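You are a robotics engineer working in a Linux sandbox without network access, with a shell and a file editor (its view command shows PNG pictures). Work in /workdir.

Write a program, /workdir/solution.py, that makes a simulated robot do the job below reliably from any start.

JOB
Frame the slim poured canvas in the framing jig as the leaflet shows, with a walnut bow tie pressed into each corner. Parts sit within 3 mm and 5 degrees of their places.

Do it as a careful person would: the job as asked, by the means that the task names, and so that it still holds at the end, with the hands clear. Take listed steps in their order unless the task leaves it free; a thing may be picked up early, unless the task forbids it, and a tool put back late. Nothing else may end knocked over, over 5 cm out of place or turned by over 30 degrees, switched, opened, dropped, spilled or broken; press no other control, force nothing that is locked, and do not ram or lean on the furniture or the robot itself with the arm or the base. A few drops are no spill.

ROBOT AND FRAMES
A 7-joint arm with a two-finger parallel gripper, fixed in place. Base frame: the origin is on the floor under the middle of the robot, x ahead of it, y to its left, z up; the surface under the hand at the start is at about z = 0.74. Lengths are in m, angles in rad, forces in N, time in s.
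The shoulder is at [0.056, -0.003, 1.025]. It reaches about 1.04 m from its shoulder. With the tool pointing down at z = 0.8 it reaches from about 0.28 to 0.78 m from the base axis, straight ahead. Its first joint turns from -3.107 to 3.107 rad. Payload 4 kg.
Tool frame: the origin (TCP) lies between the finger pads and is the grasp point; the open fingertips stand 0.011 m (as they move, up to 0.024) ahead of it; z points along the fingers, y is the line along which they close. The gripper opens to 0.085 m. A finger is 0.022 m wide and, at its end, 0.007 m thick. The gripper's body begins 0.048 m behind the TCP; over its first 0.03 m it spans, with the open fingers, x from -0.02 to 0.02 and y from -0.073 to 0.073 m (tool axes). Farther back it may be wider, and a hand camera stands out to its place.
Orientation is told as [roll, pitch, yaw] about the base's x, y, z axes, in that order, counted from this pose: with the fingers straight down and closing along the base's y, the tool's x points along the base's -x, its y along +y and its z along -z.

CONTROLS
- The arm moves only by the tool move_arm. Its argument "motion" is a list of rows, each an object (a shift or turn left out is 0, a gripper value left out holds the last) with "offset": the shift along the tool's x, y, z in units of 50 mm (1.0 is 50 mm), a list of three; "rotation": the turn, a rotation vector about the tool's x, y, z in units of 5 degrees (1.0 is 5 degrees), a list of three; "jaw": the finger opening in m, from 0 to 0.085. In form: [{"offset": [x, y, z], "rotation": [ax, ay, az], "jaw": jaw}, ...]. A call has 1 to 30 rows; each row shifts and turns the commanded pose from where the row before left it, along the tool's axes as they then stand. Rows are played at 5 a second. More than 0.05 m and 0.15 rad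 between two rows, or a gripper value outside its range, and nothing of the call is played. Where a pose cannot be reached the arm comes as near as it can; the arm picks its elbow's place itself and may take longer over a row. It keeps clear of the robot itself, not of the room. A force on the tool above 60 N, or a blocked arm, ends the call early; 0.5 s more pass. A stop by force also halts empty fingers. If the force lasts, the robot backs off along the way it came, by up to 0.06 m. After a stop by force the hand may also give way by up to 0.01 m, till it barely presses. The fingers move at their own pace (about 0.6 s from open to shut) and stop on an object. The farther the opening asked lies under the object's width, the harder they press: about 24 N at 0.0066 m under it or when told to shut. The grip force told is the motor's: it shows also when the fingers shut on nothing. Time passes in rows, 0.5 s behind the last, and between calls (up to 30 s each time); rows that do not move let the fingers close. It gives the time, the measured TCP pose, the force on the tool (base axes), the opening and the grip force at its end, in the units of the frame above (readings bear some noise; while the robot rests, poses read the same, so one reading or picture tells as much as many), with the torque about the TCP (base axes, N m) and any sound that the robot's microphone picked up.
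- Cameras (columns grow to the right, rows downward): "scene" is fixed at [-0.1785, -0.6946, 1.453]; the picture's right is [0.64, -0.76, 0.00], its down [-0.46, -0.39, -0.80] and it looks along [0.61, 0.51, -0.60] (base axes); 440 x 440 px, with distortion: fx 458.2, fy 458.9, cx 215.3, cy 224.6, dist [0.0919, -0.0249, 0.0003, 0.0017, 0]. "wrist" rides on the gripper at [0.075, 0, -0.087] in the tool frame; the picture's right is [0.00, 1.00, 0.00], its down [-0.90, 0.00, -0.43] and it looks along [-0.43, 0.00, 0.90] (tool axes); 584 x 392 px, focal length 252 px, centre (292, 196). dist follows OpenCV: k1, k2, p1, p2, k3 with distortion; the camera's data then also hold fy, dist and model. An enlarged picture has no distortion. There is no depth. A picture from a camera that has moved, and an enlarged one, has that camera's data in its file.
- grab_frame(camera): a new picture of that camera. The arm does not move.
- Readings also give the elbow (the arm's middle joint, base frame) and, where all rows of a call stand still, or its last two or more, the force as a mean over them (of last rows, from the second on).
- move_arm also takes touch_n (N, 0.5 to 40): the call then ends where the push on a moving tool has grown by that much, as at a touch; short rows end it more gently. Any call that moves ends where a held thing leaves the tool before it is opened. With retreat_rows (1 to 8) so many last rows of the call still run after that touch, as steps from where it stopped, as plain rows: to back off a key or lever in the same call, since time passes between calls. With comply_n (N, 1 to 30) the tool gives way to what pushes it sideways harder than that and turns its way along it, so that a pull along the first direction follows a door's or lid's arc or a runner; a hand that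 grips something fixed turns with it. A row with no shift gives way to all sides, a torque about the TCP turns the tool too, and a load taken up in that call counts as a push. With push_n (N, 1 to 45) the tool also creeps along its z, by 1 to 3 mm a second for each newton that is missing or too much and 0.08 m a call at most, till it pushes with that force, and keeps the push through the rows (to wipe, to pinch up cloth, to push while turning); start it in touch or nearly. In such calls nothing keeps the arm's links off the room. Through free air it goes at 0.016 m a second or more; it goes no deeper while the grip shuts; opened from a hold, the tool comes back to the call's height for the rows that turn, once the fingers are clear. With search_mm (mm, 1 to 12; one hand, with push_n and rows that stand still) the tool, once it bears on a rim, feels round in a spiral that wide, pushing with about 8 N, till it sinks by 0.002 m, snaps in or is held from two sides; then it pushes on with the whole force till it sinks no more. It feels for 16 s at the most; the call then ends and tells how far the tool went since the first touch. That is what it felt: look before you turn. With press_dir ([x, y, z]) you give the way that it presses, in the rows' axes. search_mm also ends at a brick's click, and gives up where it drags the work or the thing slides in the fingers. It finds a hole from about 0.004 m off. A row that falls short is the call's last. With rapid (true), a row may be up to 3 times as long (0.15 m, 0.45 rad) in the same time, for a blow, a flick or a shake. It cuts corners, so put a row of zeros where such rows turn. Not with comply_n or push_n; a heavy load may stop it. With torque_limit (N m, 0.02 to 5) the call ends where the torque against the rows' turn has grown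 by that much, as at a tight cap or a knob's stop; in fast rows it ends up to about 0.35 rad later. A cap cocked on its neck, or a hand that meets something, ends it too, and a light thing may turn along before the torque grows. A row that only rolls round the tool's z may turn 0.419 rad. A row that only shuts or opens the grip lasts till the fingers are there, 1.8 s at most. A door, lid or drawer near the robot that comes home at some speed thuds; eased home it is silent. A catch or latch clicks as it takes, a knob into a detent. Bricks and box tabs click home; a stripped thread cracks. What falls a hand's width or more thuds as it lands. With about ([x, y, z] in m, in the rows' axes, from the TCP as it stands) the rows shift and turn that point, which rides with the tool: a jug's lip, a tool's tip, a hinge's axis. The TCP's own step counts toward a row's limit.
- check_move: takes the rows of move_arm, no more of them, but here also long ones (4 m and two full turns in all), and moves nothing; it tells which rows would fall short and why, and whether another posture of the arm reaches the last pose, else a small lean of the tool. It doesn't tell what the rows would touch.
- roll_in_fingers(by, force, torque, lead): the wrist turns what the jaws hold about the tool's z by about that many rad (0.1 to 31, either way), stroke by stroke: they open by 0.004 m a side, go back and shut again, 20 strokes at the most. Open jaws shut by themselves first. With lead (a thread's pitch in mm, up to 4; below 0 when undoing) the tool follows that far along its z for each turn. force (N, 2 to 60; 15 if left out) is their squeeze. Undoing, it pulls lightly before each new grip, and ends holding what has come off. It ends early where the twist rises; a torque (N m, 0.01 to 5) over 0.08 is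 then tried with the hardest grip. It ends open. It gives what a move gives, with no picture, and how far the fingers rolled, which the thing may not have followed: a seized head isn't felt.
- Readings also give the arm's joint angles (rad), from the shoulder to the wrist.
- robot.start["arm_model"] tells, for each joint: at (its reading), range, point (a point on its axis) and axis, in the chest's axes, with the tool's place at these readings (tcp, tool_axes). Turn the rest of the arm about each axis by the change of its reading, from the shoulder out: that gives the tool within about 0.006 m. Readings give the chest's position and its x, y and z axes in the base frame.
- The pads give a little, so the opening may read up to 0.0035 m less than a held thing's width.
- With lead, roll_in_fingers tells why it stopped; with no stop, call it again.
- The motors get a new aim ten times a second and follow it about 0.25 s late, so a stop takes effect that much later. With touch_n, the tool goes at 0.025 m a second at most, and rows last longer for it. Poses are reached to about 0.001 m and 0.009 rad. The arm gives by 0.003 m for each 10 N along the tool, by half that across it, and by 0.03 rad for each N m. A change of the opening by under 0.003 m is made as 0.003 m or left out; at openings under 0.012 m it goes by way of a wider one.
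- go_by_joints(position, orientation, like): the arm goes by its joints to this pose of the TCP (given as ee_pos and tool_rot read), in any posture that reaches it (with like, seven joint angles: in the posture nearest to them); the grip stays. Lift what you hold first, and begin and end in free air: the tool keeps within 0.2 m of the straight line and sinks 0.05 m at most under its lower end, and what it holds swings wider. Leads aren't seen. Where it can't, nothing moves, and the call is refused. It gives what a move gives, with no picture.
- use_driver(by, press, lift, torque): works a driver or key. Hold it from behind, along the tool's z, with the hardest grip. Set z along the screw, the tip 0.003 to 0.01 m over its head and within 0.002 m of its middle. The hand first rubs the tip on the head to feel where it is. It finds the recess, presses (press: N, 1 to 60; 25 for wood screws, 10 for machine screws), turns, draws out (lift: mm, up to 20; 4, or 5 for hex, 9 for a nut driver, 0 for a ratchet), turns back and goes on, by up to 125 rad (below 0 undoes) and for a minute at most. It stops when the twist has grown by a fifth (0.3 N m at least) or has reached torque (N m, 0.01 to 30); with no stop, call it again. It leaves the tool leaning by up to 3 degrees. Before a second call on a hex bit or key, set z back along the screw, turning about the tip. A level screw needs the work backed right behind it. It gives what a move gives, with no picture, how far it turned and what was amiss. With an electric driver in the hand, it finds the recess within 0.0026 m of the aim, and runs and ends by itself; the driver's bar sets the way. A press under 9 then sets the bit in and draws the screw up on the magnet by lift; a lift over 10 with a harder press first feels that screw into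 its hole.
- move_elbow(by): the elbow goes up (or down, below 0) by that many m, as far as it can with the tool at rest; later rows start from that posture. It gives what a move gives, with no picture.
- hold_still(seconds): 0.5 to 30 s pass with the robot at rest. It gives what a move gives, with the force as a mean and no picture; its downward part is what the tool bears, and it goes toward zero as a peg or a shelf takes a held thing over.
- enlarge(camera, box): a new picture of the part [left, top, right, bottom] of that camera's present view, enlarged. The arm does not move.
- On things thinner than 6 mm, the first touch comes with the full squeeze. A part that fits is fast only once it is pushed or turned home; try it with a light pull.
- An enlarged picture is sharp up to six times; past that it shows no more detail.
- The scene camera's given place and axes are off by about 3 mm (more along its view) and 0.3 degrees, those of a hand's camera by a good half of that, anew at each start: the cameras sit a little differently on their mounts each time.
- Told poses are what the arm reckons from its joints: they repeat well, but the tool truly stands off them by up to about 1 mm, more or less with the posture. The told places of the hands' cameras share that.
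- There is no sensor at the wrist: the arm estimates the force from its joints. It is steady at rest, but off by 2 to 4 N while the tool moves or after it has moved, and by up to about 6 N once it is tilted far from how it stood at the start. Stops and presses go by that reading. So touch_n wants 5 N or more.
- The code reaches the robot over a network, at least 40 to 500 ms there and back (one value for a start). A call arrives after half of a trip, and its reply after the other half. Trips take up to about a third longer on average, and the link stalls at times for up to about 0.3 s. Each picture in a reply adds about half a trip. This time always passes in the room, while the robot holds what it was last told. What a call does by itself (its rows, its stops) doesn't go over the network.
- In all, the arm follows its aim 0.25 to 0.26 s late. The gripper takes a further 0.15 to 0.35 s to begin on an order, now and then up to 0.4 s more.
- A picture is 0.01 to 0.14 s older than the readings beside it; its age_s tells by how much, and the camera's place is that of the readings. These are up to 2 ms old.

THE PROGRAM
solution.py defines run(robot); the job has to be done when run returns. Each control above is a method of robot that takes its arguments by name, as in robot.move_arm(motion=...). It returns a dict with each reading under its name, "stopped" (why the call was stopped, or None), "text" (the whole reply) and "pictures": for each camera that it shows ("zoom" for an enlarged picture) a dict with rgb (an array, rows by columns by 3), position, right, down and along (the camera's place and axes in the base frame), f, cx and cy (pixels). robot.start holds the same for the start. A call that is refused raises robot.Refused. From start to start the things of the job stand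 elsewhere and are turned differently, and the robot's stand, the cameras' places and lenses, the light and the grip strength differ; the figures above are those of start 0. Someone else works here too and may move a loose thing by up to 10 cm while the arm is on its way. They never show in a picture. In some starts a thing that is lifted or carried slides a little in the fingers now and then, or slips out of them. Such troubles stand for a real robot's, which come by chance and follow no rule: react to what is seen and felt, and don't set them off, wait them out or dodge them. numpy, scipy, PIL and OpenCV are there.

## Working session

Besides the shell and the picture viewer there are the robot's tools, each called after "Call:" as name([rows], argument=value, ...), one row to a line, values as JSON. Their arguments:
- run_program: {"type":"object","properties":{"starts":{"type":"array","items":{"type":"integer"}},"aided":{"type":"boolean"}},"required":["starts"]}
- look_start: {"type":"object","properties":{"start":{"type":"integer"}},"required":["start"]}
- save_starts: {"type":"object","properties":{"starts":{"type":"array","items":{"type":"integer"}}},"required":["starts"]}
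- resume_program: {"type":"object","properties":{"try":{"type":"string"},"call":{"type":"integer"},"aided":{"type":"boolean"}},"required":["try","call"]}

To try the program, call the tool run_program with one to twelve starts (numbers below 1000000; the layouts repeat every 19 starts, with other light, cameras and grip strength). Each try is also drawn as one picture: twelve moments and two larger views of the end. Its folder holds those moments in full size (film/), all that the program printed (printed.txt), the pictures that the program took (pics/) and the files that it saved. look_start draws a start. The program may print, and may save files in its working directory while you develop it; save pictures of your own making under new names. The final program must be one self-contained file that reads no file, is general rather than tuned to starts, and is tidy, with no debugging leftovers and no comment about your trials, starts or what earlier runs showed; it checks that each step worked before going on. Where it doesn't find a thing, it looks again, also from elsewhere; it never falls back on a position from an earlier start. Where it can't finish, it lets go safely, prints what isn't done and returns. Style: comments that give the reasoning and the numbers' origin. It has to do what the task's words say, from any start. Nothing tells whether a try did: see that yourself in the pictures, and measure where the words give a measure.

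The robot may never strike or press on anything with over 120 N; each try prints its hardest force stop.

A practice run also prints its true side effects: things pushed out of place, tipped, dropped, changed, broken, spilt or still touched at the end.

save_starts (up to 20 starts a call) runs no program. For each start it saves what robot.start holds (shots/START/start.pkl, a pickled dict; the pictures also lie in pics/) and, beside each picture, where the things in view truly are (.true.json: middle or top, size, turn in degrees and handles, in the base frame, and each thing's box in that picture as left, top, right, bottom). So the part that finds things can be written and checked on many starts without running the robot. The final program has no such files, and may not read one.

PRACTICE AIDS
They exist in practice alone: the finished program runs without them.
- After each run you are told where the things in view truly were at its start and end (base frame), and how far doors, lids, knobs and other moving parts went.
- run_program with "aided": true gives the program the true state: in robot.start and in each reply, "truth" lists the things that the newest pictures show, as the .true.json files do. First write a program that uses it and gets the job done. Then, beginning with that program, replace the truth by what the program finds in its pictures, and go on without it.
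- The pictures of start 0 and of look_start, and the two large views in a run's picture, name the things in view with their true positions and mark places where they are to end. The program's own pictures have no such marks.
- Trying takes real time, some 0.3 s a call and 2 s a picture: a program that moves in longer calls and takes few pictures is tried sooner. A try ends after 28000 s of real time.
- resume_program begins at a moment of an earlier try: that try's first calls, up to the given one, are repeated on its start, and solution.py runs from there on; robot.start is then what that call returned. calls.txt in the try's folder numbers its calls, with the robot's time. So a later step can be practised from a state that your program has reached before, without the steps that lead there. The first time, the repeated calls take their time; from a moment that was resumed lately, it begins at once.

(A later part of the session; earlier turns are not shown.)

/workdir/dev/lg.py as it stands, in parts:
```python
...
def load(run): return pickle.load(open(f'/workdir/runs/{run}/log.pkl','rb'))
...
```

```bash
cd /workdir && sed -n 1,310p src/5_job.py
```

```text
# ---------------------------------------------------------------------------------------
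# The job
# ---------------------------------------------------------------------------------------

# The parts' places in the jig's frame, in the leaflet's order. A tie's x points into the short bar.
PLACES = {
    LONG: [level(0, -CORNER_Y * MM), level(0, CORNER_Y * MM, yaw=np.pi)],
    SHORT: [level(CORNER_X * MM, yaw=np.pi / 2), level(-CORNER_X * MM, yaw=-np.pi / 2)],
    TIE: [level(i * CORNER_X * MM, j * CORNER_Y * MM, (BAR_HEIGHT - POCKET_DEPTH) * MM,
                np.arctan2(-j, i)) for i in (1, -1) for j in (-1, 1)],
    CANVAS: [level(z=LEDGE_HEIGHT * MM)]}
GRASP_REACH = 0.92          # from the shoulder's axis, with the hand leaning out by 45 degrees
RIM = POCKET_DEPTH * MM
CAUGHT = RIM - 3.5 * MM     # a tie whose foot is lower than this is well past the pocket's mouth


def note(*a):
    pass


def d6(a, b):
    return difference(a, b) * np.repeat([1e3, 57.3], 3)


def bars_at(corner):
    """The places of the short and the long bar that meet at a tie's place."""
    return (SHORT, corner // 2), (LONG, corner % 2)


def lies_in(part, goal):
    """The job allows 3 mm and 5 degrees; the rest is left for the error of the measurement."""
    if part.kind == TIE:
        x, y, z = difference(goal, part.pose)[:3]
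        return np.hypot(x, y) < 3 * MM and z < CAUGHT
    off = difference(goal, part.pose)
    return norm(off[:3]) < 2.2 * MM and norm(off[3:]) < 2.5 * DEG


def pocket_surround(goal):
    return place(goal, raised(rectangle(0.014, 0.008), RIM))


def pocket_halves(goal, picture, others=()):
    """Where the two bars' halves of a pocket meet the mitre, first that on the goal's x side."""
    halves = [locate(Thing(POCKET, goal @ level(yaw=yaw)), picture, spread(1.2, 1.2), others)
              for yaw in (0, np.pi)]
    note(" halves", *[x for h in halves for x in (h.support, d6(goal, h.pose)[:2])])
    if min(half.support for half in halves) < 0.5:
        return None
    return np.array([half.pose[:3, 3] for half in halves])


@dataclass
class Move:
    hold: Hold
    goal: np.ndarray    # where the part is to go
    number: int = None  # of its place in the jig; None if it goes to a spot on the table


class Job:
    def __init__(self, robot):
        self.robot, self.arm = robot, Arm(robot)
        mount = inv(self.arm.pose) @ told_pose(robot.start["pictures"]["wrist"])
        self.camera = Camera(mount, np.eye(4), None)
        self.jig = self.leaflet = None
        self.loose, self.clutter = [], np.zeros((0, 3))
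        self.fitted = {}        # (kind, number of the place): the part in it
        self.held = None        # a Thing whose pose is in the tool frame
        self.on_table = []      # points where things have been seen to lie
        self.ghosts = []        # parts that seemed to be there, but were not on a closer look
        self.examined = None    # the part that was last seen from several sides
        self.sweeps = 0
        self.misses = 0         # how often in a row a part was not quite where the hand went
        self.sure = False       # whether the loose parts are known
        self.checked = True     # whether the fitted parts are known to be in place

    def things(self, but=None):
        everything = [self.jig, self.leaflet, *self.fitted.values(), *self.loose]
        return [thing for thing in everything if thing is not None and thing is not but]

    def room(self, but=None):
        return Room(self.things(but), self.clutter)

    def goal(self, kind, number):
        return self.jig.pose @ PLACES[kind][number]

    def open_places(self, kind):
        return [i for i in range(KIT[kind]) if (kind, i) not in self.fitted]

    def missing(self, kind):
        return len(self.open_places(kind)) - sum(part.kind == kind for part in self.loose)

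    def on_top(self):
        """Loose parts that lie on something. On the table no middle is higher than 10 mm."""
        return [part for part in self.loose if part.middle[2] > TABLE_Z + 13 * MM]

    def ghosts_at(self, part):
        return sum(ghost.kind == part.kind and norm(ghost.middle[:2] - part.middle[:2]) < 15 * MM
                   for ghost in self.ghosts)

    # ----- Looking -----

    def look(self, points=None):
        """A picture; with points, the part of it that shows them, enlarged up to six times."""
        if points is None:
            shot = self.robot.grab_frame(camera="wrist")["pictures"]["wrist"]
            return Picture(shot, self.camera, self.arm.opening)
        whole = self.robot.start["pictures"]["wrist"]
        size = np.array(whole["rgb"].shape[1::-1])
        seen = place(inv(self.arm.pose @ self.camera.mount @ self.camera.error), points)
        pixels = np.clip(whole["f"] * seen[:, :2] / seen[:, 2:] + size / 2, 0, size)
        box = np.ceil(size * np.clip(((np.ptp(pixels, axis=0) + 16) / size).max(), 1 / 6, 1))
        corner = np.clip(np.round((pixels.min(0) + pixels.max(0) - box) / 2), 0, size - box)
        reply = self.robot.enlarge(camera="wrist", box=[int(n) for n in (*corner, *corner + box)])
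        return Picture(reply["pictures"]["zoom"], self.camera, self.arm.opening)

    def sweep(self):
        """Pictures from an arc over the whole reach, the camera looking along the arc. Each
        sweep takes another radius than the last, to see what that one could not."""
        arm = self.arm
        radius = (0.5, 0.56, 0.44)[self.sweeps % 3]
        self.sweeps += 1
        side = 1 if arm.twist > 0 else -1
        # The camera looks back under the hand, so the arc is set off against that way.
        azimuths = (np.arange(-60, 61, 15) + 12 * side) * DEG
        here = to_polar(arm.aim)
        self.travel(from_polar(min(here[0], radius), here[1], SURVEY_Z, here[3]), OPEN)
        pictures = []
        for azimuth in azimuths[::-1] if here[1] > 0 else azimuths:
            arm.go(from_polar(radius, azimuth, SURVEY_Z, azimuth + np.pi + side * np.pi / 2))
            if not pictures:
                arm.read(self.robot.move_elbow(by=0.3))
            pictures.append(self.look())
        return pictures

    def look_round(self, thing):
        """Close pictures of the thing and what is round it, with the hand turned three ways."""
        middle, room, pictures = thing.middle, self.room(), []
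        outward = level(*middle, np.arctan2(middle[1] - SHOULDER[1], middle[0] - SHOULDER[0]))
        surround = place(outward, raised(rectangle(0.04, 0.04), 0)) if thing.kind == TIE else None
        for twist in np.array([90, 0, -90]) * DEG * (1 if self.arm.twist > 0 else -1):
            for distance, lean in itertools.product((0.15, 0.22, 0.3), (0, 15, -15, 30, 45)):
                # The middle of the picture lies 5 cm to the side of the tool's axis.
                tool = (outward @ rigid(turn=(0, -lean * DEG, 0)) @ level(yaw=np.pi + twist)
                        @ DOWN @ level(0.05, 0, -distance))
                if (reachable(tool) and room.hand_gap(tool, OPEN) >= room.AMPLE
                        and (poses := self.way_to(tool, OPEN))):
                    self.arm.follow(poses, OPEN)
                    pictures.append(self.look(surround))
                    break
        return pictures

    def examine(self, rough):
        """Find out whether a part lies about here, and how."""
        self.examined = identify(rough, self.look_round(rough), self.things())
        note("examine", rough.kind, rough.middle * 1e3, *((self.examined.middle * 1e3, self.examined.pose[2, :3], yaw_of(self.examined.pose) / DEG) if self.examined else ["nothing"]))
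        if self.examined:
            self.loose.append(self.examined)
        else:
            self.ghosts.append(rough)
        return self.examined

    def search(self, kind, pictures, plan):
        """Examine the likeliest places for a part that is missing."""
        guesses = [(score - 0.15 * self.ghosts_at(guess), guess)
                   for score, guess in guess_places(kind, pictures, self.things(), plan)
                   if score > 0.25 and not guess.overlaps(self.things())
                   and norm(guess.middle[:2] - SHOULDER[:2]) < GRASP_REACH]
        for _ in range(3):
            if guesses and self.missing(kind):
                note("guess", max(score for score, _ in guesses))
                best = max(guesses, key=lambda guess: guess[0])[1]
                self.examine(best)
                guesses = [(score, guess) for score, guess in guesses
                           if norm(guess.middle[:2] - best.middle[:2]) > 25 * MM]

    def survey(self, kind):
        """Find everything afresh, and search on if a part of this kind is not on the table."""
        pictures = self.sweep()
        self.loose = []
        if self.camera.grey is None:
            # Most of what lies ahead of the fingers is bare table.
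            self.camera.grey = np.median(
                [picture.rgb[:220:4, 150:430:4] for picture in pictures], axis=(0, 1, 2))
        self.leaflet = self.leaflet or find_leaflet(pictures)
        if self.jig is None:
            self.jig = find_jig(pictures)
            if self.jig is None:
                raise Surprise("the jig was not found")
            # As the hand turns, the camera's mounting error turns with it, but the jig does not.
            self.jig.pose = fit_edges(self.jig, self.look_round(self.jig), spread(5, 5, yaw=2),
                                      reach=8, camera_doubt=spread(3, 3, 3, 0.3, 0.3, 0.3)).pose
            note("calib", difference(np.eye(4), self.camera.error) * 1e3, self.jig.pose[:2, 3] * 1e3, yaw_of(self.jig.pose) / DEG)
        wanted = {each: self.missing(each) for each in KIT}
        self.loose = [part for part in find_parts(pictures, wanted, self.things())
                      if not self.ghosts_at(part)]
        self.clutter = find_clutter(pictures, self.things())
        self.on_table += [point[:2] for thing in self.things() for point in thing.corners]
        note("survey", len(self.clutter), *[f"{p.kind[0]}{p.middle[:2].round(3)}" for p in self.loose])
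        if self.missing(kind):
            # What slips from the fingers mostly lands on the jig or near it.
            middle = self.jig.middle[:2]
            self.search(kind, self.look_round(self.jig), Plan(middle - 0.22, middle + 0.22, 1.5 * MM))
            if self.missing(kind):
                self.search(kind, pictures, Plan(*WORKSPACE, 2 * MM))
            self.clutter = find_clutter(pictures, self.things())
        self.sure, self.checked = True, not self.fitted

    def in_jig(self, part, pictures):
        """The part as it lies in the jig, or None. The jig is measured in the same pictures."""
        others = [thing for thing in self.things(but=part) if thing is not self.jig]
        jig = fit_edges(self.jig, pictures, spread(1.5, 1.5, yaw=0.3), others + [part], reach=4)
        error = jig.pose @ inv(self.jig.pose)
        fit = fit_edges(Thing(part.kind, error @ part.pose), pictures, spread(2, 2, 0.3, 0.5, 1, 1),
                        self.things(but=part), reach=8)
        note("in jig", part.kind, jig.support, fit.support, fit.seen, d6(part.pose, inv(error) @ fit.pose))
        return Thing(part.kind, inv(error) @ fit.pose) if fit.support > 0.45 else None

    def check_frame(self):
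        """Look whether the fitted parts are in place. Bars that hold a tie must be."""
        pictures = self.look_round(self.jig)
        tied = {bar for kind, number in self.fitted if kind == TIE for bar in bars_at(number)}
        for key, part in list(self.fitted.items()):
            if part.kind == TIE:
                seen = part if shows_tie(pictures, part.pose) else None
            else:
                seen = part if key in tied else self.in_jig(part, pictures)
            if seen is None:
                del self.fitted[key]
                raise Surprise(f"a {part.kind} is no longer in its place")
            if not lies_in(seen, self.goal(*key)):
                del self.fitted[key]
                self.loose.append(seen)
        self.checked = True

    # ----- Planning -----

    def fitting_moves(self, part, room):
        """The ways to take the part straight to one of its open places, with their costs."""
        for hold, number in itertools.product(holds(part, room, fine=True),
                                              self.open_places(part.kind)):
            for turn in (0, np.pi) if part.kind == TIE else (0,):
                goal = self.goal(part.kind, number) @ level(yaw=turn)
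                tool = goal @ hold.grip.tool
                if usable(tool) and room.hand_gap(lifted(tool, 20 * MM), hold.opening) > 3 * MM:
                    yield hold.cost + abs(wrist_twist(tool)) / 10, Move(hold, goal, number)

    def free_spots(self, held, width, start, room, turns):
        """Poses on the table, the nearest first, in which a part that is held at start can be
        set down and easily taken again. A table is convex, so all between things is table."""
        table = ConvexHull(self.on_table).equations
        here = to_polar(start)
        spots = sorted(
            itertools.product(np.arange(0.34, 0.69, 0.035), here[1] + np.arange(-8, 9) * 0.07,
                              np.arange(-12, 12) * 15 * DEG),
            key=lambda s: abs(np.hypot(s[0] - here[0], (s[1] - here[1]) * s[0]) - 0.05) + abs(s[2]) / 25)
        for release, (radius, azimuth, turn) in itertools.product(releases(held, turns), spots):
            x, y = from_polar(radius, azimuth, 0, 0)[:2, 3]
            spot = level(x, y, 0, here[3] + turn - to_polar(release @ inv(held.pose))[3]) @ release
            tool = spot @ inv(held.pose)
            lying = Thing(held.kind, level(x, y, TABLE_Z, yaw_of(spot)))
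            if ((table @ (x, y, 1)).max() < 0 and usable(tool)
                    and room.gap(held.shape, spot, over_table=-1) >= room.AMPLE
                    and room.hand_gap(tool, width + 12 * MM) > 5 * MM
                    and any(cost < 1.2 for cost, _ in self.fitting_moves(lying, room))):
                yield spot

    def free_spot(self, held, width, start, room, turns=ANYHOW):
        for spot in itertools.islice(self.free_spots(held, width, start, room, turns), 20):
            if find_way(start, lifted(spot @ inv(held.pose), HOVER), held, room, width):
                return spot
        return None

    def plan(self, kind):
        """The next move toward fitting a part of this kind. What lies on top goes first."""
        parts = self.on_top() or [part for part in self.loose if part.kind == kind]
        if not parts:
            raise Surprise(f"a {kind} was not found")
        moves = [move for part in parts if part.kind == kind
                 for move in self.fitting_moves(part, self.room(but=part))]
        if moves:
            return min(moves, key=lambda move: move[0])[1]
        # A part that lies too far, too near or awkwardly is first set down where it is easy to
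        # take, and as nearly upright as can be. Failing that, one that is in its way is moved.
        neighbours = [other for other in self.loose if other not in parts
                      and Room(parts).gap(other.shape, other.pose, over_table=-1) < 20 * MM]
        for group, turns in ((parts, UPRIGHT), (parts, TIPPED), (parts, ANYHOW), (neighbours, ANYHOW)):
            for skew, part in itertools.product(np.array([0, 8, 15, 22, 30, 45]) * DEG, group):
                room = self.room(but=part)
                for hold in [hold for hold in holds(part, room, False, {skew, -skew})
                             if releases(hold.held, turns)][:6]:
                    spot = self.free_spot(hold.held, hold.grip.width, lifted(hold.tool, HOVER),
                                          room, turns)
                    if spot is not None:
                        return Move(hold, spot)
        raise Surprise(f"the hand can't get at a {parts[0].kind}")

    # ----- Handling -----

    def way_to(self, goal, jaw=None):
        arm = self.arm
        return find_way(arm.aim, goal, self.held, self.room(), arm.opening,
                        arm.opening if jaw is None else jaw, twist=arm.twist)

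    def travel(self, goal, jaw=None):
        poses = self.way_to(goal, jaw)
        if poses is None:
            raise Surprise("there is no free way for the hand")
```

```bash
cd /workdir && sed -n 311,610p src/5_job.py; cat dev/tail.py dev/build.py dev/rp.py
```

```text
        self.arm.follow(poses, jaw)

    def carrying(self, pose):
        """The tool's pose when the held part is at this one."""
        return pose @ inv(self.held.pose)

    def held_off(self, pose):
        """Where the held part is, in the axes of this pose."""
        return difference(pose, self.arm.pose @ self.held.pose)

    def refit(self, part):
        """Measure the part in an enlarged picture. Tells how far off it was; inf if not seen."""
        picture, doubt = self.look(part.corners), spread(3, 3, yaw=8 if part.kind == TIE else 2)
        fits = [locate(each, picture, doubt, self.things(but=part)) for each in part.ways_up()]
        # A tie fits better by about 0.3 the right way up.
        fit = fits[-1] if fits[-1].support > fits[0].support + 0.1 else fits[0]
        note("look", part.kind, *[f.support for f in fits], fit.seen, d6(part.pose, fit.pose)[[0, 1, 5]])
        moved = part.misfit(fit.pose)
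        # Right fits have a support of 0.7 and more, a tie in the wrong stance about 0.4. Less
        # will do if it only confirms what has just been seen from several sides.
        if fit.support < (0.35 if part is self.examined and moved < 3 * MM else 0.6):
            return np.inf
        part.pose = fit.pose
        return moved

    def grasp(self, hold):
        """Shut the fingers on the part. It may be moved at any time, so it is measured from
        above and again between the fingers. Tells how far off it was, if too far for this hold."""
        arm, part = self.arm, hold.part
        self.travel(lifted(hold.tool, HOVER), OPEN)
        moved = self.refit(part)
        if moved > 4 * MM or not usable(hold.tool):
            return moved
        arm.go(lifted(hold.tool, HOVER - 10 * MM), jaw=hold.opening)
        arm.feel(lifted(hold.tool, 25 * MM), hold.tool)
        if arm.pose[2, 3] > hold.tool[2, 3] + 2 * MM:
            raise Surprise("the fingers met something")
        moved = self.refit(part)
        if moved > 3 * MM:
            arm.go(lifted(arm.aim, HOVER))
            return moved
        arm.set_jaw(SHUT)
        if hold.skew and arm.opening > hold.grip.width / 2:
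            # The tips swing forward as they shut, so after turning the part they sit high on it.
            arm.set_jaw(min(arm.opening + 6 * MM, hold.opening))
            arm.set_jaw(SHUT)
        note("grip", arm.opening * 1e3, d6(hold.tool, arm.pose))
        if not hold.grip.width - 3.5 * MM < arm.opening < hold.across() + 1.5 * MM:
            raise Surprise(f"the fingers missed a {part.kind}")
        # The pads centre and square the part; along them it stays where it lay.
        off = difference(arm.pose, hold.tool) * (1, 0, 1, 0, 1, 0)
        self.held = Thing(part.kind, rigid(off[:3], off[3:]) @ hold.held.pose)
        arm.load = hold.grip.width
        return None

    def measure_held(self, picture):
        """Fit the part in the fingers, where it may have slid. One picture hardly tells the
        height of a thing as small as a tie; if that has slid down, the first touch will."""
        held = Thing(self.held.kind, picture.tool @ self.held.pose)
        doubt = spread(3, 0.7, 0.5, 0.3, 4, 0.7) if held.kind == TIE else spread(6, 0.5, 2.5, 0.3, 4, 0.5)
        fit = locate(held, picture, doubt, axes=picture.tool)
        note("held", fit.support, fit.seen, d6(held.pose, fit.pose))
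        if fit.support < 0.45:
            raise Surprise(f"a {held.kind} has shifted in the fingers")
        self.held.pose = inv(picture.tool) @ fit.pose
        return Thing(held.kind, fit.pose)

    def let_go(self):
        self.arm.load, self.held = 0.0, None
        self.arm.set_jaw(min(self.arm.opening + 12 * MM, OPEN))

    def set_down(self, spot):
        arm, kind = self.arm, self.held.kind
        self.travel(self.carrying(lifted(spot, HOVER)))
        # A part that hangs askew touches early; a firmer touch brings it level.
        for newtons in (6, 10):
            arm.feel(self.carrying(lifted(spot, -4 * MM)), newtons=newtons)
            note("down", self.held_off(spot)[:3] * 1e3)
            if norm(self.held_off(spot)[:3]) < 5 * MM:
                break
        self.let_go()
        arm.go(lifted(arm.aim, HOVER))
        self.loose.append(rested(Thing(kind, spot), self.things()))

    def lay(self, goal):
        """Lay a bar or the canvas into the jig, and see how it has come to lie."""
        arm, kind = self.arm, self.held.kind
        for attempt in range(4):
            self.travel(self.carrying(lifted(goal, 38 * MM)))
            picture = self.look()
            held = self.measure_held(picture)
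            # The jig is measured in the same picture, which cancels the arm's and camera's errors.
            jig = fit_edges(self.jig, [picture], spread(1.5, 1.5, yaw=0.3),
                            self.things(but=self.jig) + [held], reach=4)
            target = jig.pose @ inv(self.jig.pose) @ goal
            way = [(0, 24), (0, 11), (0, -7)]
            if kind == SHORT:
                # It comes down outside the long bars' mitres and moves in above the stops.
                way = [(-4, 24), (-4, 12.5), (0, 11.5), (0, -7)]
            way = [self.carrying(target @ level(y=y * MM, z=z * MM)) for y, z in way]
            arm.settle(way[0])
            # It takes about 10 N to slide the hand down the slope of a stop.
            arm.feel(*way[1:], newtons=(7 if kind == CANVAS else 12) + 2 * attempt)
            note("laid", d6(target, arm.pose @ self.held.pose), arm.force)
            height = self.held_off(target)[2]
            # With a deep grip on the canvas the fingertips land on the frame before it is down.
            tips = arm.pose[2, 3] - tip_ahead(arm.opening) - self.jig.pose[2, 3]
            if height < (2 + attempt) * MM or (kind == CANVAS and tips < (BAR_HEIGHT + 1) * MM):
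                break
            arm.go(lifted(arm.aim, 30 * MM - height))
        else:
            raise Surprise(f"a {kind} does not go into its place")
        # The touch may have pushed the hand aside by 2 mm.
        arm.settle(self.carrying(lifted(target, height + 0.6 * MM)))
        note("settled", d6(target, arm.pose @ self.held.pose), arm.force)
        self.let_go()
        arm.go(lifted(arm.aim, 30 * MM), lifted(arm.aim, HOVER))
        arm.set_jaw(OPEN)
        part = self.in_jig(Thing(kind, goal), [self.look()])
        if part is None:
            raise Surprise(f"a {kind} does not lie in its place")
        self.loose.append(part)

    def over_pocket(self, goal, height):
        """The hand's pose with its shut fingertips so high over the top of a seated tie."""
        top = level(*goal[:3, 3], yaw_of(goal)) @ level(z=TIE_HEIGHT * MM + tip_ahead(SHUT))
        tools = [top @ level(yaw=quarter * np.pi / 2) @ DOWN for quarter in range(4)]
        return lifted(min(tools, key=lambda tool: (
            not usable(tool), norm(difference(self.arm.aim, tool)[3:]))), height)

    def true_up(self):
        """The jig leaves each bar free to slide along itself by a few mm. Shift bars until the
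        halves of all empty pockets are in line to 1.1 mm; the tie's chamfer does the rest."""
        arm, shifted = self.arm, []
        for _ in range(4):
            wishes, steps = {}, {}
            for corner in self.open_places(TIE):
                goal = self.goal(TIE, corner)
                self.travel(self.over_pocket(goal, 30 * MM), OPEN)
                halves = pocket_halves(goal, self.look(pocket_surround(goal)))
                if halves is not None:
                    steps[corner] = abs((halves[1] - halves[0]) @ goal[:3, 1])
                    for key, wish in zip(bars_at(corner), halves[::-1] - halves):
                        wishes.setdefault(key, []).append(wish)
            if all(step < 1.1 * MM for step in steps.values()):
                return
            worst = max(steps, key=steps.get)
            # Of that corner's bars, take the one that is free at both ends; or take them in turn.
            key = max(bars_at(worst), key=lambda key: len(wishes[key]) - 0.6 * shifted.count(key))
            shifted.append(key)
            note("shift", key, np.mean(wishes[key], axis=0) * 1e3)
            bar = self.fitted[key]
            ways = holds(bar, self.room(but=bar), fine=True)
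            if ways and self.grasp(ways[0]) is None:
                arm.feel(level(*np.mean(wishes[key], axis=0)[:2]) @ arm.aim, newtons=12)
                self.let_go()
                arm.go(lifted(arm.aim, HOVER))

    def insert(self, goal):
        """Set a tie into its pocket as deep as the fingers allow. Tells where the pocket is."""
        arm = self.arm
        # The chamfer catches 1 mm. The picture is least sure along the camera's view, so a tie
        # that lands on the rim is tried again to either side that way (mm away from the camera).
        for shifts in ((0.2, 0.9, -0.5), (0.2, 1.6, -1.2), (0.5, -0.2, 2.2), (0.2, -1.8, 1.2)):
            self.travel(self.carrying(lifted(goal, RIM + 22 * MM)))
            picture = self.look(np.vstack([place(arm.pose, self.held.corners), pocket_surround(goal)]))
            halves = pocket_halves(goal, picture, [self.measure_held(picture)])
            if halves is None:
                raise Surprise("a pocket can't be seen")
            target = level(*halves.mean(0), yaw_of(goal))
            ahead = -np.r_[arm.aim[:2, 0], 0]
            for shift in shifts:
                arm.settle(self.carrying(level(*ahead * shift * MM) @ lifted(target, RIM + 2 * MM)))
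                arm.feel(lifted(arm.aim, -4 * MM), lifted(arm.aim, -8.5 * MM), newtons=10)
                height = self.held_off(target)[2]
                note("  peck", shift, self.held_off(target)[:2] * 1e3 * np.sign(ahead @ target[:3, 1]), (height - RIM) * 1e3, arm.force)
                if height < CAUGHT:
                    self.let_go()
                    arm.go(lifted(arm.aim, 15 * MM))
                    return target
                arm.go(lifted(arm.aim, 9 * MM))
                if height > RIM + 0.8 * MM:
                    # It hangs lower than was thought, so it was seen farther along the line of sight.
                    sight = self.held.pose[:3, 3] - self.camera.mount[:3, 3]
                    self.held.pose = rigid(sight / sight[2] * (height - RIM)) @ self.held.pose
                    break
        raise Surprise("a bow tie does not go into its pocket")

    def press(self, pocket):
        """Press a tie home with the shut fingers, harder if it stays high, and see that it is in."""
        arm = self.arm
        top = self.over_pocket(pocket, 0)
        self.travel(lifted(top, 14 * MM), SHUT)
        for newtons in (25, 40):
            # The arm gives by 0.3 mm for each newton.
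            arm.feel(lifted(top, -newtons / 2 * MM), newtons=newtons)
            proud = arm.pose[2, 3] - top[2, 3]
            note("  press", newtons, proud * 1e3, arm.force)
            if proud < 1.2 * MM:
                break
        arm.go(lifted(top, 15 * MM), lifted(top, 30 * MM))
        arm.set_jaw(OPEN)
        picture = self.look(pocket_surround(pocket))
        if proud > 2.5 * MM or not shows_tie([picture], pocket):
            raise Surprise("a bow tie is not home in its pocket")

    def make(self, move):
        part = move.hold.part
        note("MOVE", part.kind, move.number, part.middle * 1e3, "->", move.goal[:2, 3] * 1e3, "skew", move.hold.skew / DEG, "lean", np.arccos(min(1, -move.hold.tool[2, 2])) / DEG, "cost", move.hold.cost)
        if part.kind == TIE and move.number is not None and not self.on_top():
            self.true_up()
        moved = self.grasp(move.hold)
        self.misses = 0 if moved is None else self.misses + 1
        if moved is None:
            self.loose.remove(part)
            self.arm.go(lifted(self.arm.aim, HOVER))
            if move.number is None:
                self.set_down(move.goal)
            elif part.kind == TIE:
                self.press(self.insert(move.goal))
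                self.fitted[TIE, move.number] = Thing(TIE, move.goal)
            else:
                self.lay(move.goal)
        elif moved == np.inf or self.misses > 2:
            self.loose.remove(part)
            if not self.examine(part):
                raise Surprise(f"a {part.kind} is not where it was")

    def clear_hand(self):
        """Set down what is still held, and rise clear of everything."""
        arm = self.arm

        def rise():
            height = np.clip(TABLE_Z + 0.085 - arm.aim[2, 3], 0, HOVER)
            arm.play([lifted(arm.aim, share * height) for share in (0.5, 1, 1)])

        if arm.load:
            rise()
            spot = self.free_spot(self.held, arm.load, arm.aim, self.room())
            if spot is not None:
                return self.set_down(spot)
            arm.feel(lifted(arm.aim, TABLE_Z - place(arm.aim, self.held.corners)[:, 2].min()))
        if arm.jaw != OPEN:
            self.let_go()
        rise()

    def step(self):
        """Do the next thing. False if nothing is left to do."""
        kind = next((kind for kind in PLACES if self.open_places(kind)), None)
        if not self.sure:
            self.clear_hand()
            self.survey(kind or CANVAS)
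            return True
        for part, number in itertools.product(self.loose, self.open_places(kind) if kind else ()):
            if part.kind == kind and lies_in(part, self.goal(kind, number)):
                if kind == TIE:
                    self.press(self.goal(kind, number))
                self.loose.remove(part)
                self.fitted[kind, number] = Thing(kind, self.goal(kind, number))
                if kind == CANVAS:
                    self.checked = False
                return True
        if not self.checked and not self.on_top():
            self.check_frame()
        elif kind:
            self.make(self.plan(kind))
        else:
            return False
        return True

    def run(self):
        # The job takes some 20 steps if nothing goes wrong.
        troubles = []
        for _ in range(150):
            try:
                if len(troubles) > 24 or not self.step():
                    break
            except (Surprise, self.robot.Refused) as trouble:
                note("SURPRISE", trouble)
                troubles.append(str(trouble))
                self.sure = False
        for _ in range(3):
            try:
                self.clear_hand()
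                here = to_polar(self.arm.aim)
                self.travel(from_polar(0.45, here[1], 1.0, here[3]), OPEN)
                break
            except (Surprise, self.robot.Refused) as trouble:
                troubles.append(str(trouble))
        left = [f"{len(self.open_places(kind))} x {kind}" for kind in KIT if self.open_places(kind)]
        print(f"Not fitted: {', '.join(left)}." if left else "The canvas is framed.")
        if troubles:
            print("On the way:", "; ".join(dict.fromkeys(troubles)))


def run(robot):
    Job(robot).run()
# ---- development only: record calls and state snapshots; replay or resume ----
#ARGS
import pickle as _pk, time as _time, traceback as _tb, os as _os
_lines=[]; _snaps={}
def _fmt(a):
    if isinstance(a,np.ndarray): return '['+' '.join('%.2f'%v for v in a.ravel())+']'
    if isinstance(a,(float,np.floating)): return '%.2f'%a
    return str(a)[:110]
def note(*a): _lines.append('%d '%(len(_REC.log)+_REC.base)+' '.join(map(_fmt,a)))
def _pack(r):
    r=dict(r)
    if r.get('pictures'): r['pictures']={k:{**p,'rgb':cv2.imencode('.png',np.asarray(p['rgb']))[1]} for k,p in r['pictures'].items()}
    return r
def _unpack(r):
    r=dict(r)
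    if r.get('pictures'): r['pictures']={k:{**p,'rgb':cv2.imdecode(p['rgb'],1)} for k,p in r['pictures'].items()}
    return r
class _Rec:
    def __init__(s,robot,old=None,upto=0):
        s.r=robot; s.log=[]; s.old=old; s.upto=upto; s.base=0
        s.start=_unpack(old['start']) if old else robot.start
        s.Refused=robot.Refused if robot else KeyError
    def __getattr__(s,name):
        def call(**k):
            n=len(s.log)
            if n<s.upto:
                assert s.old['log'][n][0]==name,(n,name,s.old['log'][n][0])
                s.log.append(s.old['log'][n]); return _unpack(s.old['log'][n][2])
            if s.r is None: raise SystemExit
            r=getattr(s.r,name)(**k); s.log.append((name,k,_pack(r))); return r
        return call
def _snap(J,tag):
    t=lambda x:x and (x.kind,x.pose.copy())
    _snaps.setdefault(len(_REC.log)+_REC.base,dict(tag=tag,camera=(J.camera.mount,J.camera.error.copy(),J.camera.grey),jig=t(J.jig),leaflet=t(J.leaflet),held=t(J.held),
        loose=[t(x) for x in J.loose],fitted={k:t(x) for k,x in J.fitted.items()},clutter=J.clutter.astype('f4'),on_table=list(J.on_table),
        arm=dict(aim=J.arm.aim,pose=J.arm.pose,jaw=J.arm.jaw,opening=J.arm.opening,twist=J.arm.twist,load=J.arm.load)))
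def _restore(J,s):
    t=lambda x:x and Thing(*x)
    J.camera=Camera(*s['camera']); J.jig,J.leaflet,J.held=t(s['jig']),t(s['leaflet']),t(s['held']); J.loose=[t(x) for x in s['loose']]
    J.fitted={(k[0],min(range(KIT[k[0]]),key=lambda n:norm(J.goal(k[0],n)[:2,3]-x[1][:2,3]))):t(x) for k,x in s['fitted'].items()}; J.sweeps=1; J.clutter=s['clutter']; J.on_table=list(s['on_table']); J.arm.__dict__.update(s['arm']); J.sure=s['tag']!='survey'
def _wrap(name):
    f=getattr(Job,name)
    def w(J,*a,**k): _snap(J,name); return f(J,*a,**k)
    setattr(Job,name,w)
_wrap('survey'); _wrap('plan')
def _main(J): J.run()
def run(robot,old=None,upto=0):
    global _REC
    snap=None
    if old is None and 'snap' in ARGS:
        A=[a for a in ARGS[ARGS.index('snap')+1:] if a!='exp']
        snap=min(zip(A[::2],map(int,A[1::2])),key=lambda a:norm(_pk.load(open(f'/workdir/runs/{a[0]}/snaps.pkl','rb'))[a[1]]['arm']['pose'][:3,3]-robot.start['ee_pos']))
        old=_pk.load(open(f'/workdir/runs/{snap[0]}/log.pkl','rb'))
    elif old is not None: snap=old.get('snap')
    _REC=_Rec(robot,old,upto); t=_time.process_time()
    try:
        J=Job(_REC)
        if snap: _restore(J,_pk.load(open(f'/workdir/runs/{snap[0]}/snaps.pkl','rb'))[snap[1]]); _REC.base=snap[1]
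        _main(J)
    except SystemExit: pass
    except BaseException: _lines.append(_tb.format_exc()); print(_tb.format_exc()[-700:])
    if robot:
        _pk.dump({'start':_pack(_REC.start),'log':_REC.log,'snap':snap},open('log.pkl','wb')); _pk.dump(_snaps,open('snaps.pkl','wb'))
        open('notes.txt','w').write('\n'.join(_lines)+'\n')
        print('calls',len(_REC.log),'cpu',round(_time.process_time()-t),'surprises',sum('SURPRISE' in l for l in _lines))
import glob,sys
s=''.join(open(f).read() for f in sorted(glob.glob('/workdir/src/[0-9]_*.py')))
open('/workdir/dev/prog.py','w').write(s)
if 'final' in sys.argv: open('/workdir/solution.py','w').write(s)
elif 'dev' in sys.argv: open('/workdir/solution.py','w').write(s+'\n\n'+open('/workdir/dev/tail.py').read().replace('#ARGS','ARGS=%r'%(['']+sys.argv[2:]))+(open('/workdir/dev/exp.py').read() if 'exp' in sys.argv else ''))
"""Offline replay helper: rp.replay(run, upto, hook) runs solution-like code on a log with patched functions."""
import sys,pickle,importlib.util,numpy as np,cv2
sys.path.insert(0,'/workdir/dev'); import g
def module():
    src=open('/workdir/dev/prog.py').read()+'\n\n'+open('/workdir/dev/tail.py').read().replace('#ARGS',"ARGS=['']")
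    import types; m=types.ModuleType('sol'); sys.modules['sol']=m; exec(compile(src,'sol','exec'),m.__dict__); sys.modules['prog']=m; return m
def replay(m,run,upto=None):
    old=pickle.load(open(f'/workdir/runs/{run}/log.pkl','rb'))
    m.run(None,old,upto or len(old['log'])); return m._lines
def pic(P,run,n,opening=None):
    """Picture of call n (1-based, absolute) and the snapshot before it."""
    import lg
    D=lg.load(run); S=pickle.load(open(f'/workdir/runs/{run}/snaps.pkl','rb')); base=D['snap'][1] if D.get('snap') else 0
    s=S[max([k for k in S if k<n and S[k]['camera'][2] is not None] or [min(k for k in S if S[k]['camera'][2] is not None)])]
    L=D['log']; p=dict(list(L[n-base-1][2]['pictures'].values())[0]); p['rgb']=cv2.imdecode(p['rgb'],1)
    if opening is None: opening=[r['grip_width'] for _,_,r in L[:n-base] if r.get('grip_width') is not None][-1]
    return P.Picture(p,P.Camera(*s['camera']),opening),s
```

```bash
cd /workdir && ls shots | tr '\n' ' '; python - <<'E'
import pickle,glob,numpy as np
np.set_printoptions(precision=2,suppress=True,linewidth=150)
for f in sorted(glob.glob('shots/*/start.pkl'),key=lambda f:int(f.split('/')[1])):
    s=pickle.load(open(f,'rb')); print(f.split('/')[1],np.array(s['ee_pos']),np.array(s['tool_rot']),np.array(s['joint angles']))
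for f in sorted(glob.glob('runs/025*/log.pkl')):
    s=pickle.load(open(f,'rb'))['start']; print(f.split('/')[1],np.array(s['ee_pos']),np.array(s['tool_rot']),np.array(s['joint angles']))
E
```

```text
0 1 10 11 12 13 14 15 16 17 18 2 3 4 5 6 7 8 9 0 [ 0.33 -0.33  1.08] [0. 0. 0.] [-0.88  0.26  0.01  1.45 -0.    1.43 -2.25]
1 [0.44 0.14 1.08] [ 0.   -0.   -0.01] [-0.38  0.41 -1.11  1.48  0.37  1.48  2.41]
2 [0.26 0.38 1.06] [0. 0. 0.] [ 1.03  0.29 -0.06  1.46  0.02  1.4   2.06]
3 [ 0.47 -0.09  1.09] [ 0.  0. -0.] [ 0.17  0.26  0.53  1.45 -0.13  1.47 -2.79]
4 [ 0.36 -0.31  1.  ] [ 0.  0. -0.] [-0.77  0.33  0.04  1.62 -0.01  1.19 -2.33]
5 [ 0.45 -0.08  1.06] [0. 0. 0.] [ 0.12  0.23  0.42  1.56 -0.09  1.37 -2.83]
6 [0.47 0.18 1.06] [0. 0. 0.] [-0.09  0.43 -0.78  1.4   0.3   1.43  2.46]
7 [0.51 0.09 1.04] [ 0. -0.  0.] [-0.45  0.61 -1.14  1.38  0.55  1.49  2.48]
8 [ 0.39 -0.25  1.09] [0. 0. 0.] [-0.4   0.24  0.33  1.46 -0.08  1.45 -2.41]
9 [0.54 0.09 1.02] [ 0.  0. -0.] [-0.35  0.62 -0.97  1.36  0.51  1.42  2.54]
10 [ 0.36 -0.41  0.98] [0. 0. 0.] [-0.75  0.52  0.3   1.39 -0.15  1.26 -2.08]
11 [ 0.47 -0.27  1.07] [ 0. -0.  0.] [-0.27  0.46  0.53  1.24 -0.23  1.5  -2.37]
12 [ 0.48 -0.18  0.99] [0. 0. 0.] [ 0.06  0.45  0.7   1.55 -0.3   1.25 -2.45]
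13 [ 0.51 -0.12  0.99] [0. 0. 0.] [ 0.24  0.5   0.78  1.52 -0.36  1.26 -2.56]
14 [ 0.46 -0.29  1.01] [-0. -0.  0.] [-0.34  0.48  0.46  1.37 -0.21  1.34 -2.34]
15 [ 0.51 -0.07  1.07] [-0.  0. -0.] [ 0.21  0.37  0.56  1.38 -0.19  1.45 -2.81]
16 [ 0.33 -0.32  1.09] [-0.   -0.01 -0.  ] [-0.85  0.25  0.05  1.44 -0.02  1.45 -2.25]
17 [0.46 0.05 1.05] [0. 0. 0.] [-0.63  0.43 -1.11  1.57  0.39  1.39  2.62]
18 [0.32 0.35 1.06] [0. 0. 0.] [ 0.9   0.3  -0.05  1.45  0.02  1.39  2.19]
025_start19 [ 0.46 -0.02  1.03] [0. 0. 0.] [ 2.19 -0.88  1.35  1.67  0.85  1.68  2.3 ]
025_start20 [ 0.48 -0.14  1.04] [0. 0. 0.] [ 0.26  0.4   0.85  1.49 -0.3   1.39 -2.53]
025_start21 [0.47 0.07 1.05] [0. 0. 0.] [-0.53  0.46 -1.08  1.52  0.41  1.41  2.57]
025_start22 [0.46 0.04 1.07] [ 0.  0. -0.] [-0.75  0.73 -1.64  1.51  0.73  1.66  2.3 ]
025_start23 [0.54 0.08 1.  ] [ 0. -0. -0.] [-0.37  0.63 -0.96  1.39  0.52  1.38  2.54]
025_start24 [ 0.35 -0.25  1.03] [0. 0. 0.] [-0.59  0.2   0.16  1.69 -0.03  1.25 -2.38]
025_start25 [ 0.33 -0.4   0.98] [0. 0. 0.] [-0.97  0.45  0.02  1.48 -0.01  1.21 -2.15]
025_start26 [ 0.5  -0.2   1.05] [ 0.  0. -0.] [-0.07  0.46  0.6   1.29 -0.26  1.46 -2.49]
025_start27 [0.42 0.11 1.  ] [ 0. -0. -0.] [-0.38  0.33 -0.89  1.76  0.28  1.18  2.55]
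025_start28 [0.42 0.18 1.05] [ 0.  0. -0.] [-0.01  0.3  -0.62  1.56  0.18  1.34  2.51]
025_start29 [ 0.41 -0.21  1.09] [0. 0. 0.] [-0.22  0.23  0.45  1.48 -0.1   1.45 -2.48]
025_start30 [ 0.36 -0.29  1.02] [0. 0. 0.] [-0.72  0.28  0.06  1.63 -0.02  1.23 -2.36]
```

```bash
cd /workdir && cat runs/025_start22/notes.txt | grep -v -E "halves|held|peck|press|laid|settled|in jig" | cut -c1-200 | head -90
```

```text
27 calib [-0.70 0.52 -0.52 0.44 3.77 2.16] [544.36 -179.08] 89.76
27 survey 16235 c[0.679 0.085] l[0.378 0.084] l[0.555 0.16 ] s[ 0.411 -0.273] s[ 0.418 -0.441] b[ 0.565 -0.359] b[ 0.673 -0.162] b[ 0.618 -0.671] b[ 0.6  -0.41]
27 MOVE long bar 1 [377.52 83.62 749.00] -> [498.36 -178.89] skew 0.00 lean 0.00 cost 0.00
30 look long bar 0.05 301 [-2.96 -7.96 -0.22]
36 examine long bar [377.52 83.62 749.00] [310.31 152.19 749.00] [0.00 0.00 1.00] 177.75
36 MOVE long bar 1 [555.00 159.56 749.00] -> [498.36 -178.89] skew 0.00 lean 0.00 cost 0.00
38 look long bar 1.00 312 [0.28 -0.16 -0.22]
41 look long bar 1.00 239 [-0.16 0.59 0.01]
42 grip 32.00 [0.12 0.76 -0.74 -0.00 -0.29 -0.06]
58 MOVE long bar 0 [310.31 152.19 749.00] -> [590.36 -179.27] skew 0.00 lean 0.00 cost 0.00
60 look long bar 0.99 285 [0.14 0.34 -0.06]
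63 look long bar 0.99 235 [-0.35 -0.11 -0.00]
64 grip 32.00 [0.40 0.72 -0.04 0.23 0.11 0.18]
80 MOVE short bar 0 [418.05 -441.06 749.00] -> [544.77 -80.08] skew 0.00 lean 0.00 cost 0.00
82 look short bar 0.99 329 [-0.10 1.08 0.19]
85 look short bar 1.00 320 [-0.67 -0.34 0.03]
86 grip 32.00 [-0.30 0.34 -1.14 0.29 -0.11 0.14]
99 MOVE short bar 1 [411.03 -273.02 749.00] -> [543.95 -278.08] skew 0.00 lean 0.00 cost 0.00
101 look short bar 0.99 332 [0.15 0.35 -0.02]
104 look short bar 1.00 325 [0.38 0.06 0.05]
105 grip 32.00 [-0.49 -0.57 -1.24 -0.23 -0.40 -0.17]
121 MOVE bow tie 2 [564.65 -358.54 747.00] -> [589.95 -278.27] skew 0.00 lean 0.00 cost 0.00
131 look bow tie 0.97 0.68 339 [1.02 0.30 0.78]
134 look bow tie 0.99 0.60 447 [0.09 -0.05 -0.06]
135 grip 20.20 [-0.84 -0.26 0.14 -0.40 -0.17 0.07]
150 MOVE bow tie 1 [673.15 -161.78 747.00] -> [498.77 -79.89] skew 0.00 lean 0.00 cost 0.00
158 look bow tie 0.96 0.69 344 [0.60 -0.05 0.86]
161 look bow tie 0.97 0.58 446 [-0.00 -0.23 -0.04]
162 grip 20.20 [-0.32 -1.24 0.44 -0.11 -0.23 -0.10]
177 MOVE bow tie 0 [600.43 -409.98 747.00] -> [590.77 -80.27] skew 0.00 lean 0.00 cost 0.00
183 look bow tie 0.96 0.66 333 [0.85 0.06 1.85]
186 look bow tie 0.99 0.58 447 [0.24 -0.59 0.00]
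187 grip 20.20 [-0.73 -0.46 0.04 0.00 -0.23 0.08]
202 MOVE bow tie None [618.05 -671.42 747.00] -> [489.34 -494.67] skew 8.00 lean 46.00 cost 3.65
204 look bow tie 1.00 0.52 328 [1.47 -1.32 0.39]
207 look bow tie 0.99 0.57 443 [-0.40 -0.13 0.01]
208 grip 0.00 [-0.33 0.07 -1.40 -0.20 0.01 0.20]
208 SURPRISE the fingers missed a bow tie
230 survey 18497 c[0.679 0.087] b[ 0.615 -0.678]
236 MOVE bow tie None [615.17 -678.12 747.00] -> [485.58 -497.90] skew 8.00 lean 46.00 cost 5.83
238 look bow tie 0.87 0.64 313 [-0.32 -2.64 0.20]
241 look bow tie 0.69 0.46 263 [0.99 0.29 -0.51]
242 grip 0.00 [-0.82 0.83 0.65 -0.73 -0.01 -0.43]
242 SURPRISE the fingers missed a bow tie
264 survey 13854 c[0.68  0.085] b[ 0.614 -0.685]
270 SURPRISE the hand can't get at a bow tie
291 survey 16950 c[0.678 0.086] b[ 0.613 -0.682]
297 SURPRISE the hand can't get at a bow tie
318 survey 12186 c[0.679 0.086] b[ 0.614 -0.685]
324 SURPRISE the hand can't get at a bow tie
345 survey 16188 c[0.678 0.086]
357 SURPRISE a bow tie was not found
378 survey 18151 c[0.678 0.087] b[ 0.613 -0.682]
384 SURPRISE the hand can't get at a bow tie
405 survey 12815 c[0.679 0.086] b[ 0.614 -0.685]
411 SURPRISE the hand can't get at a bow tie
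432 survey 17201 c[0.678 0.086]
438 guess 0.33
444 examine bow tie [716.00 644.00 768.00] nothing
451 SURPRISE a bow tie was not found
472 survey 15612 c[0.679 0.085] b[ 0.614 -0.685]
478 SURPRISE the hand can't get at a bow tie
499 survey 20924 c[0.678 0.087] b[ 0.613 -0.682]
505 SURPRISE the hand can't get at a bow tie
526 survey 15061 c[0.679 0.085] b[ 0.614 -0.685]
532 SURPRISE the hand can't get at a bow tie
553 survey 17619 c[0.679 0.087] b[ 0.613 -0.682]
559 SURPRISE the hand can't get at a bow tie
580 survey 16588 c[0.679 0.086] b[ 0.615 -0.685]
586 SURPRISE the hand can't get at a bow tie
607 survey 17064 c[0.678 0.086] b[0.731 0.665]
613 MOVE bow tie None [730.64 665.41 747.00] -> [552.28 432.07] skew 8.00 lean 46.00 cost 2.97
616 look bow tie 0.19 0.24 372 [2.13 0.02 -13.31]
622 examine bow tie [730.64 665.41 747.00] nothing
622 SURPRISE a bow tie is not where it was
643 survey 17891 c[0.678 0.087] b[ 0.613 -0.682]
649 SURPRISE the hand can't get at a bow tie
670 survey 12133 c[0.679 0.086] b[ 0.614 -0.685]
676 SURPRISE the hand can't get at a bow tie
697 survey 16493 c[0.678 0.086]
709 SURPRISE a bow tie was not found
730 survey 18800 c[0.678 0.087] b[ 0.612 -0.682]
736 SURPRISE the hand can't get at a bow tie
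757 survey 14640 c[0.679 0.086] b[ 0.615 -0.685]
763 SURPRISE the hand can't get at a bow tie
784 survey 16937 c[0.678 0.086]
796 SURPRISE a bow tie was not found
817 survey 17138 c[0.678 0.087] b[ 0.613 -0.682]
823 SURPRISE the hand can't get at a bow tie
844 survey 16885 c[0.679 0.086] b[ 0.615 -0.685]
```

```bash
cd /workdir && cat dev/lg.py | head -50; cat dev/t_far2.py; python dev/lg.py T 025_start22 202 209 | cut -c1-260; python dev/lg.py p 025_start22 2 204 207 238 241
```

```text
import sys,pickle,cv2,numpy as np
sys.path.insert(0,'/workdir/dev'); import g
def load(run): return pickle.load(open(f'/workdir/runs/{run}/log.pkl','rb'))
if __name__=='__main__':
    L=load(sys.argv[2])['log']
    if sys.argv[1]=='p':   # pictures by 1-based call number
        ims=[]
        for n in sys.argv[4:]:
            p=list(L[int(n)-1][2]['pictures'].values())[0]; im=cv2.resize(cv2.imdecode(p['rgb'],1),(584,392)); cv2.putText(im,n,(4,20),0,.7,(255,255,0),2); ims.append(im)
        g.mont(ims,int(sys.argv[3]),'/workdir/m1.png')
    else:
        for n in range(int(sys.argv[3]),int(sys.argv[4])+1):
            name,k,r=L[n-1]; k=dict(k); m=k.pop('motion',None)
            tot=np.sum([x['offset'] for x in m],0)*50 if m else ''
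            print(n,name,k,len(m) if m else '',np.round(tot,2) if m else '',*[r.get(a) for a in ('time_s','ee_pos','force','grip_width')],(r.get('stopped') or '')[:(400 if sys.argv[1]=='T' else 22)])
import sys,time; sys.path.insert(0,'dev')
import rp,lg,g,numpy as np,pickle,cv2
P=rp.module(); globals().update({k:v for k,v in vars(P).items() if not k.startswith('_')})
S=pickle.load(open('runs/022_start3/snaps.pkl','rb'))
tie=Thing(*S[383]['loose'][-1])
for n in (27,128,383,417,444,471):
    room=Room([],S[n]['clutter']); t0=time.time()
    for sk in (0,8,15,22,30,45):
        H=holds(tie,room,False,{sk*DEG,-sk*DEG})
        print(n,sk,len(H),[ 'c%.1f w%.0f lean%.0f open%.1f gap%.1f inner%.1f'%(h.cost,h.grip.width*1e3,np.arccos(-h.tool[2,2])/DEG,h.opening*1e3,room.hand_gap(h.tool,h.opening)*1e3,h.across(-.004)*1e3) for h in H[:3]])
    print(time.time()-t0)
202 enlarge {'camera': 'wrist', 'box': [243, 173, 341, 239]}   None None None None 
203 move_arm {} 21 [206.51 469.7  150.44] 358.9 [0.6208, -0.6458, 0.8186] [-0.6, -1.4, -2.0] 0.085 
204 enlarge {'camera': 'wrist', 'box': [243, 204, 341, 270]}   None None None None 
205 move_arm {} 2 [-8.08 -1.34  6.03] 361.7 [0.6225, -0.6447, 0.8083] [-0.1, -2.6, -0.4] 0.0263 
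206 move_arm {'touch_n': 6} 2 [-28.77  -0.    27.79] 364.3 [0.6225, -0.6447, 0.7679] [-0.9, -1.2, 0.8] 0.0263 
207 enlarge {'camera': 'wrist', 'box': [244, 186, 342, 252]}   None None None None 
208 move_arm {} 1 [0. 0. 0.] 367.0 [0.6227, -0.6446, 0.7681] [-1.0, -0.7, 0.4] 0.0 
209 move_arm {} 1 [0. 0. 0.] 368.5 [0.6227, -0.6446, 0.7682] [-1.0, -0.7, 0.4] 0.0119 
```

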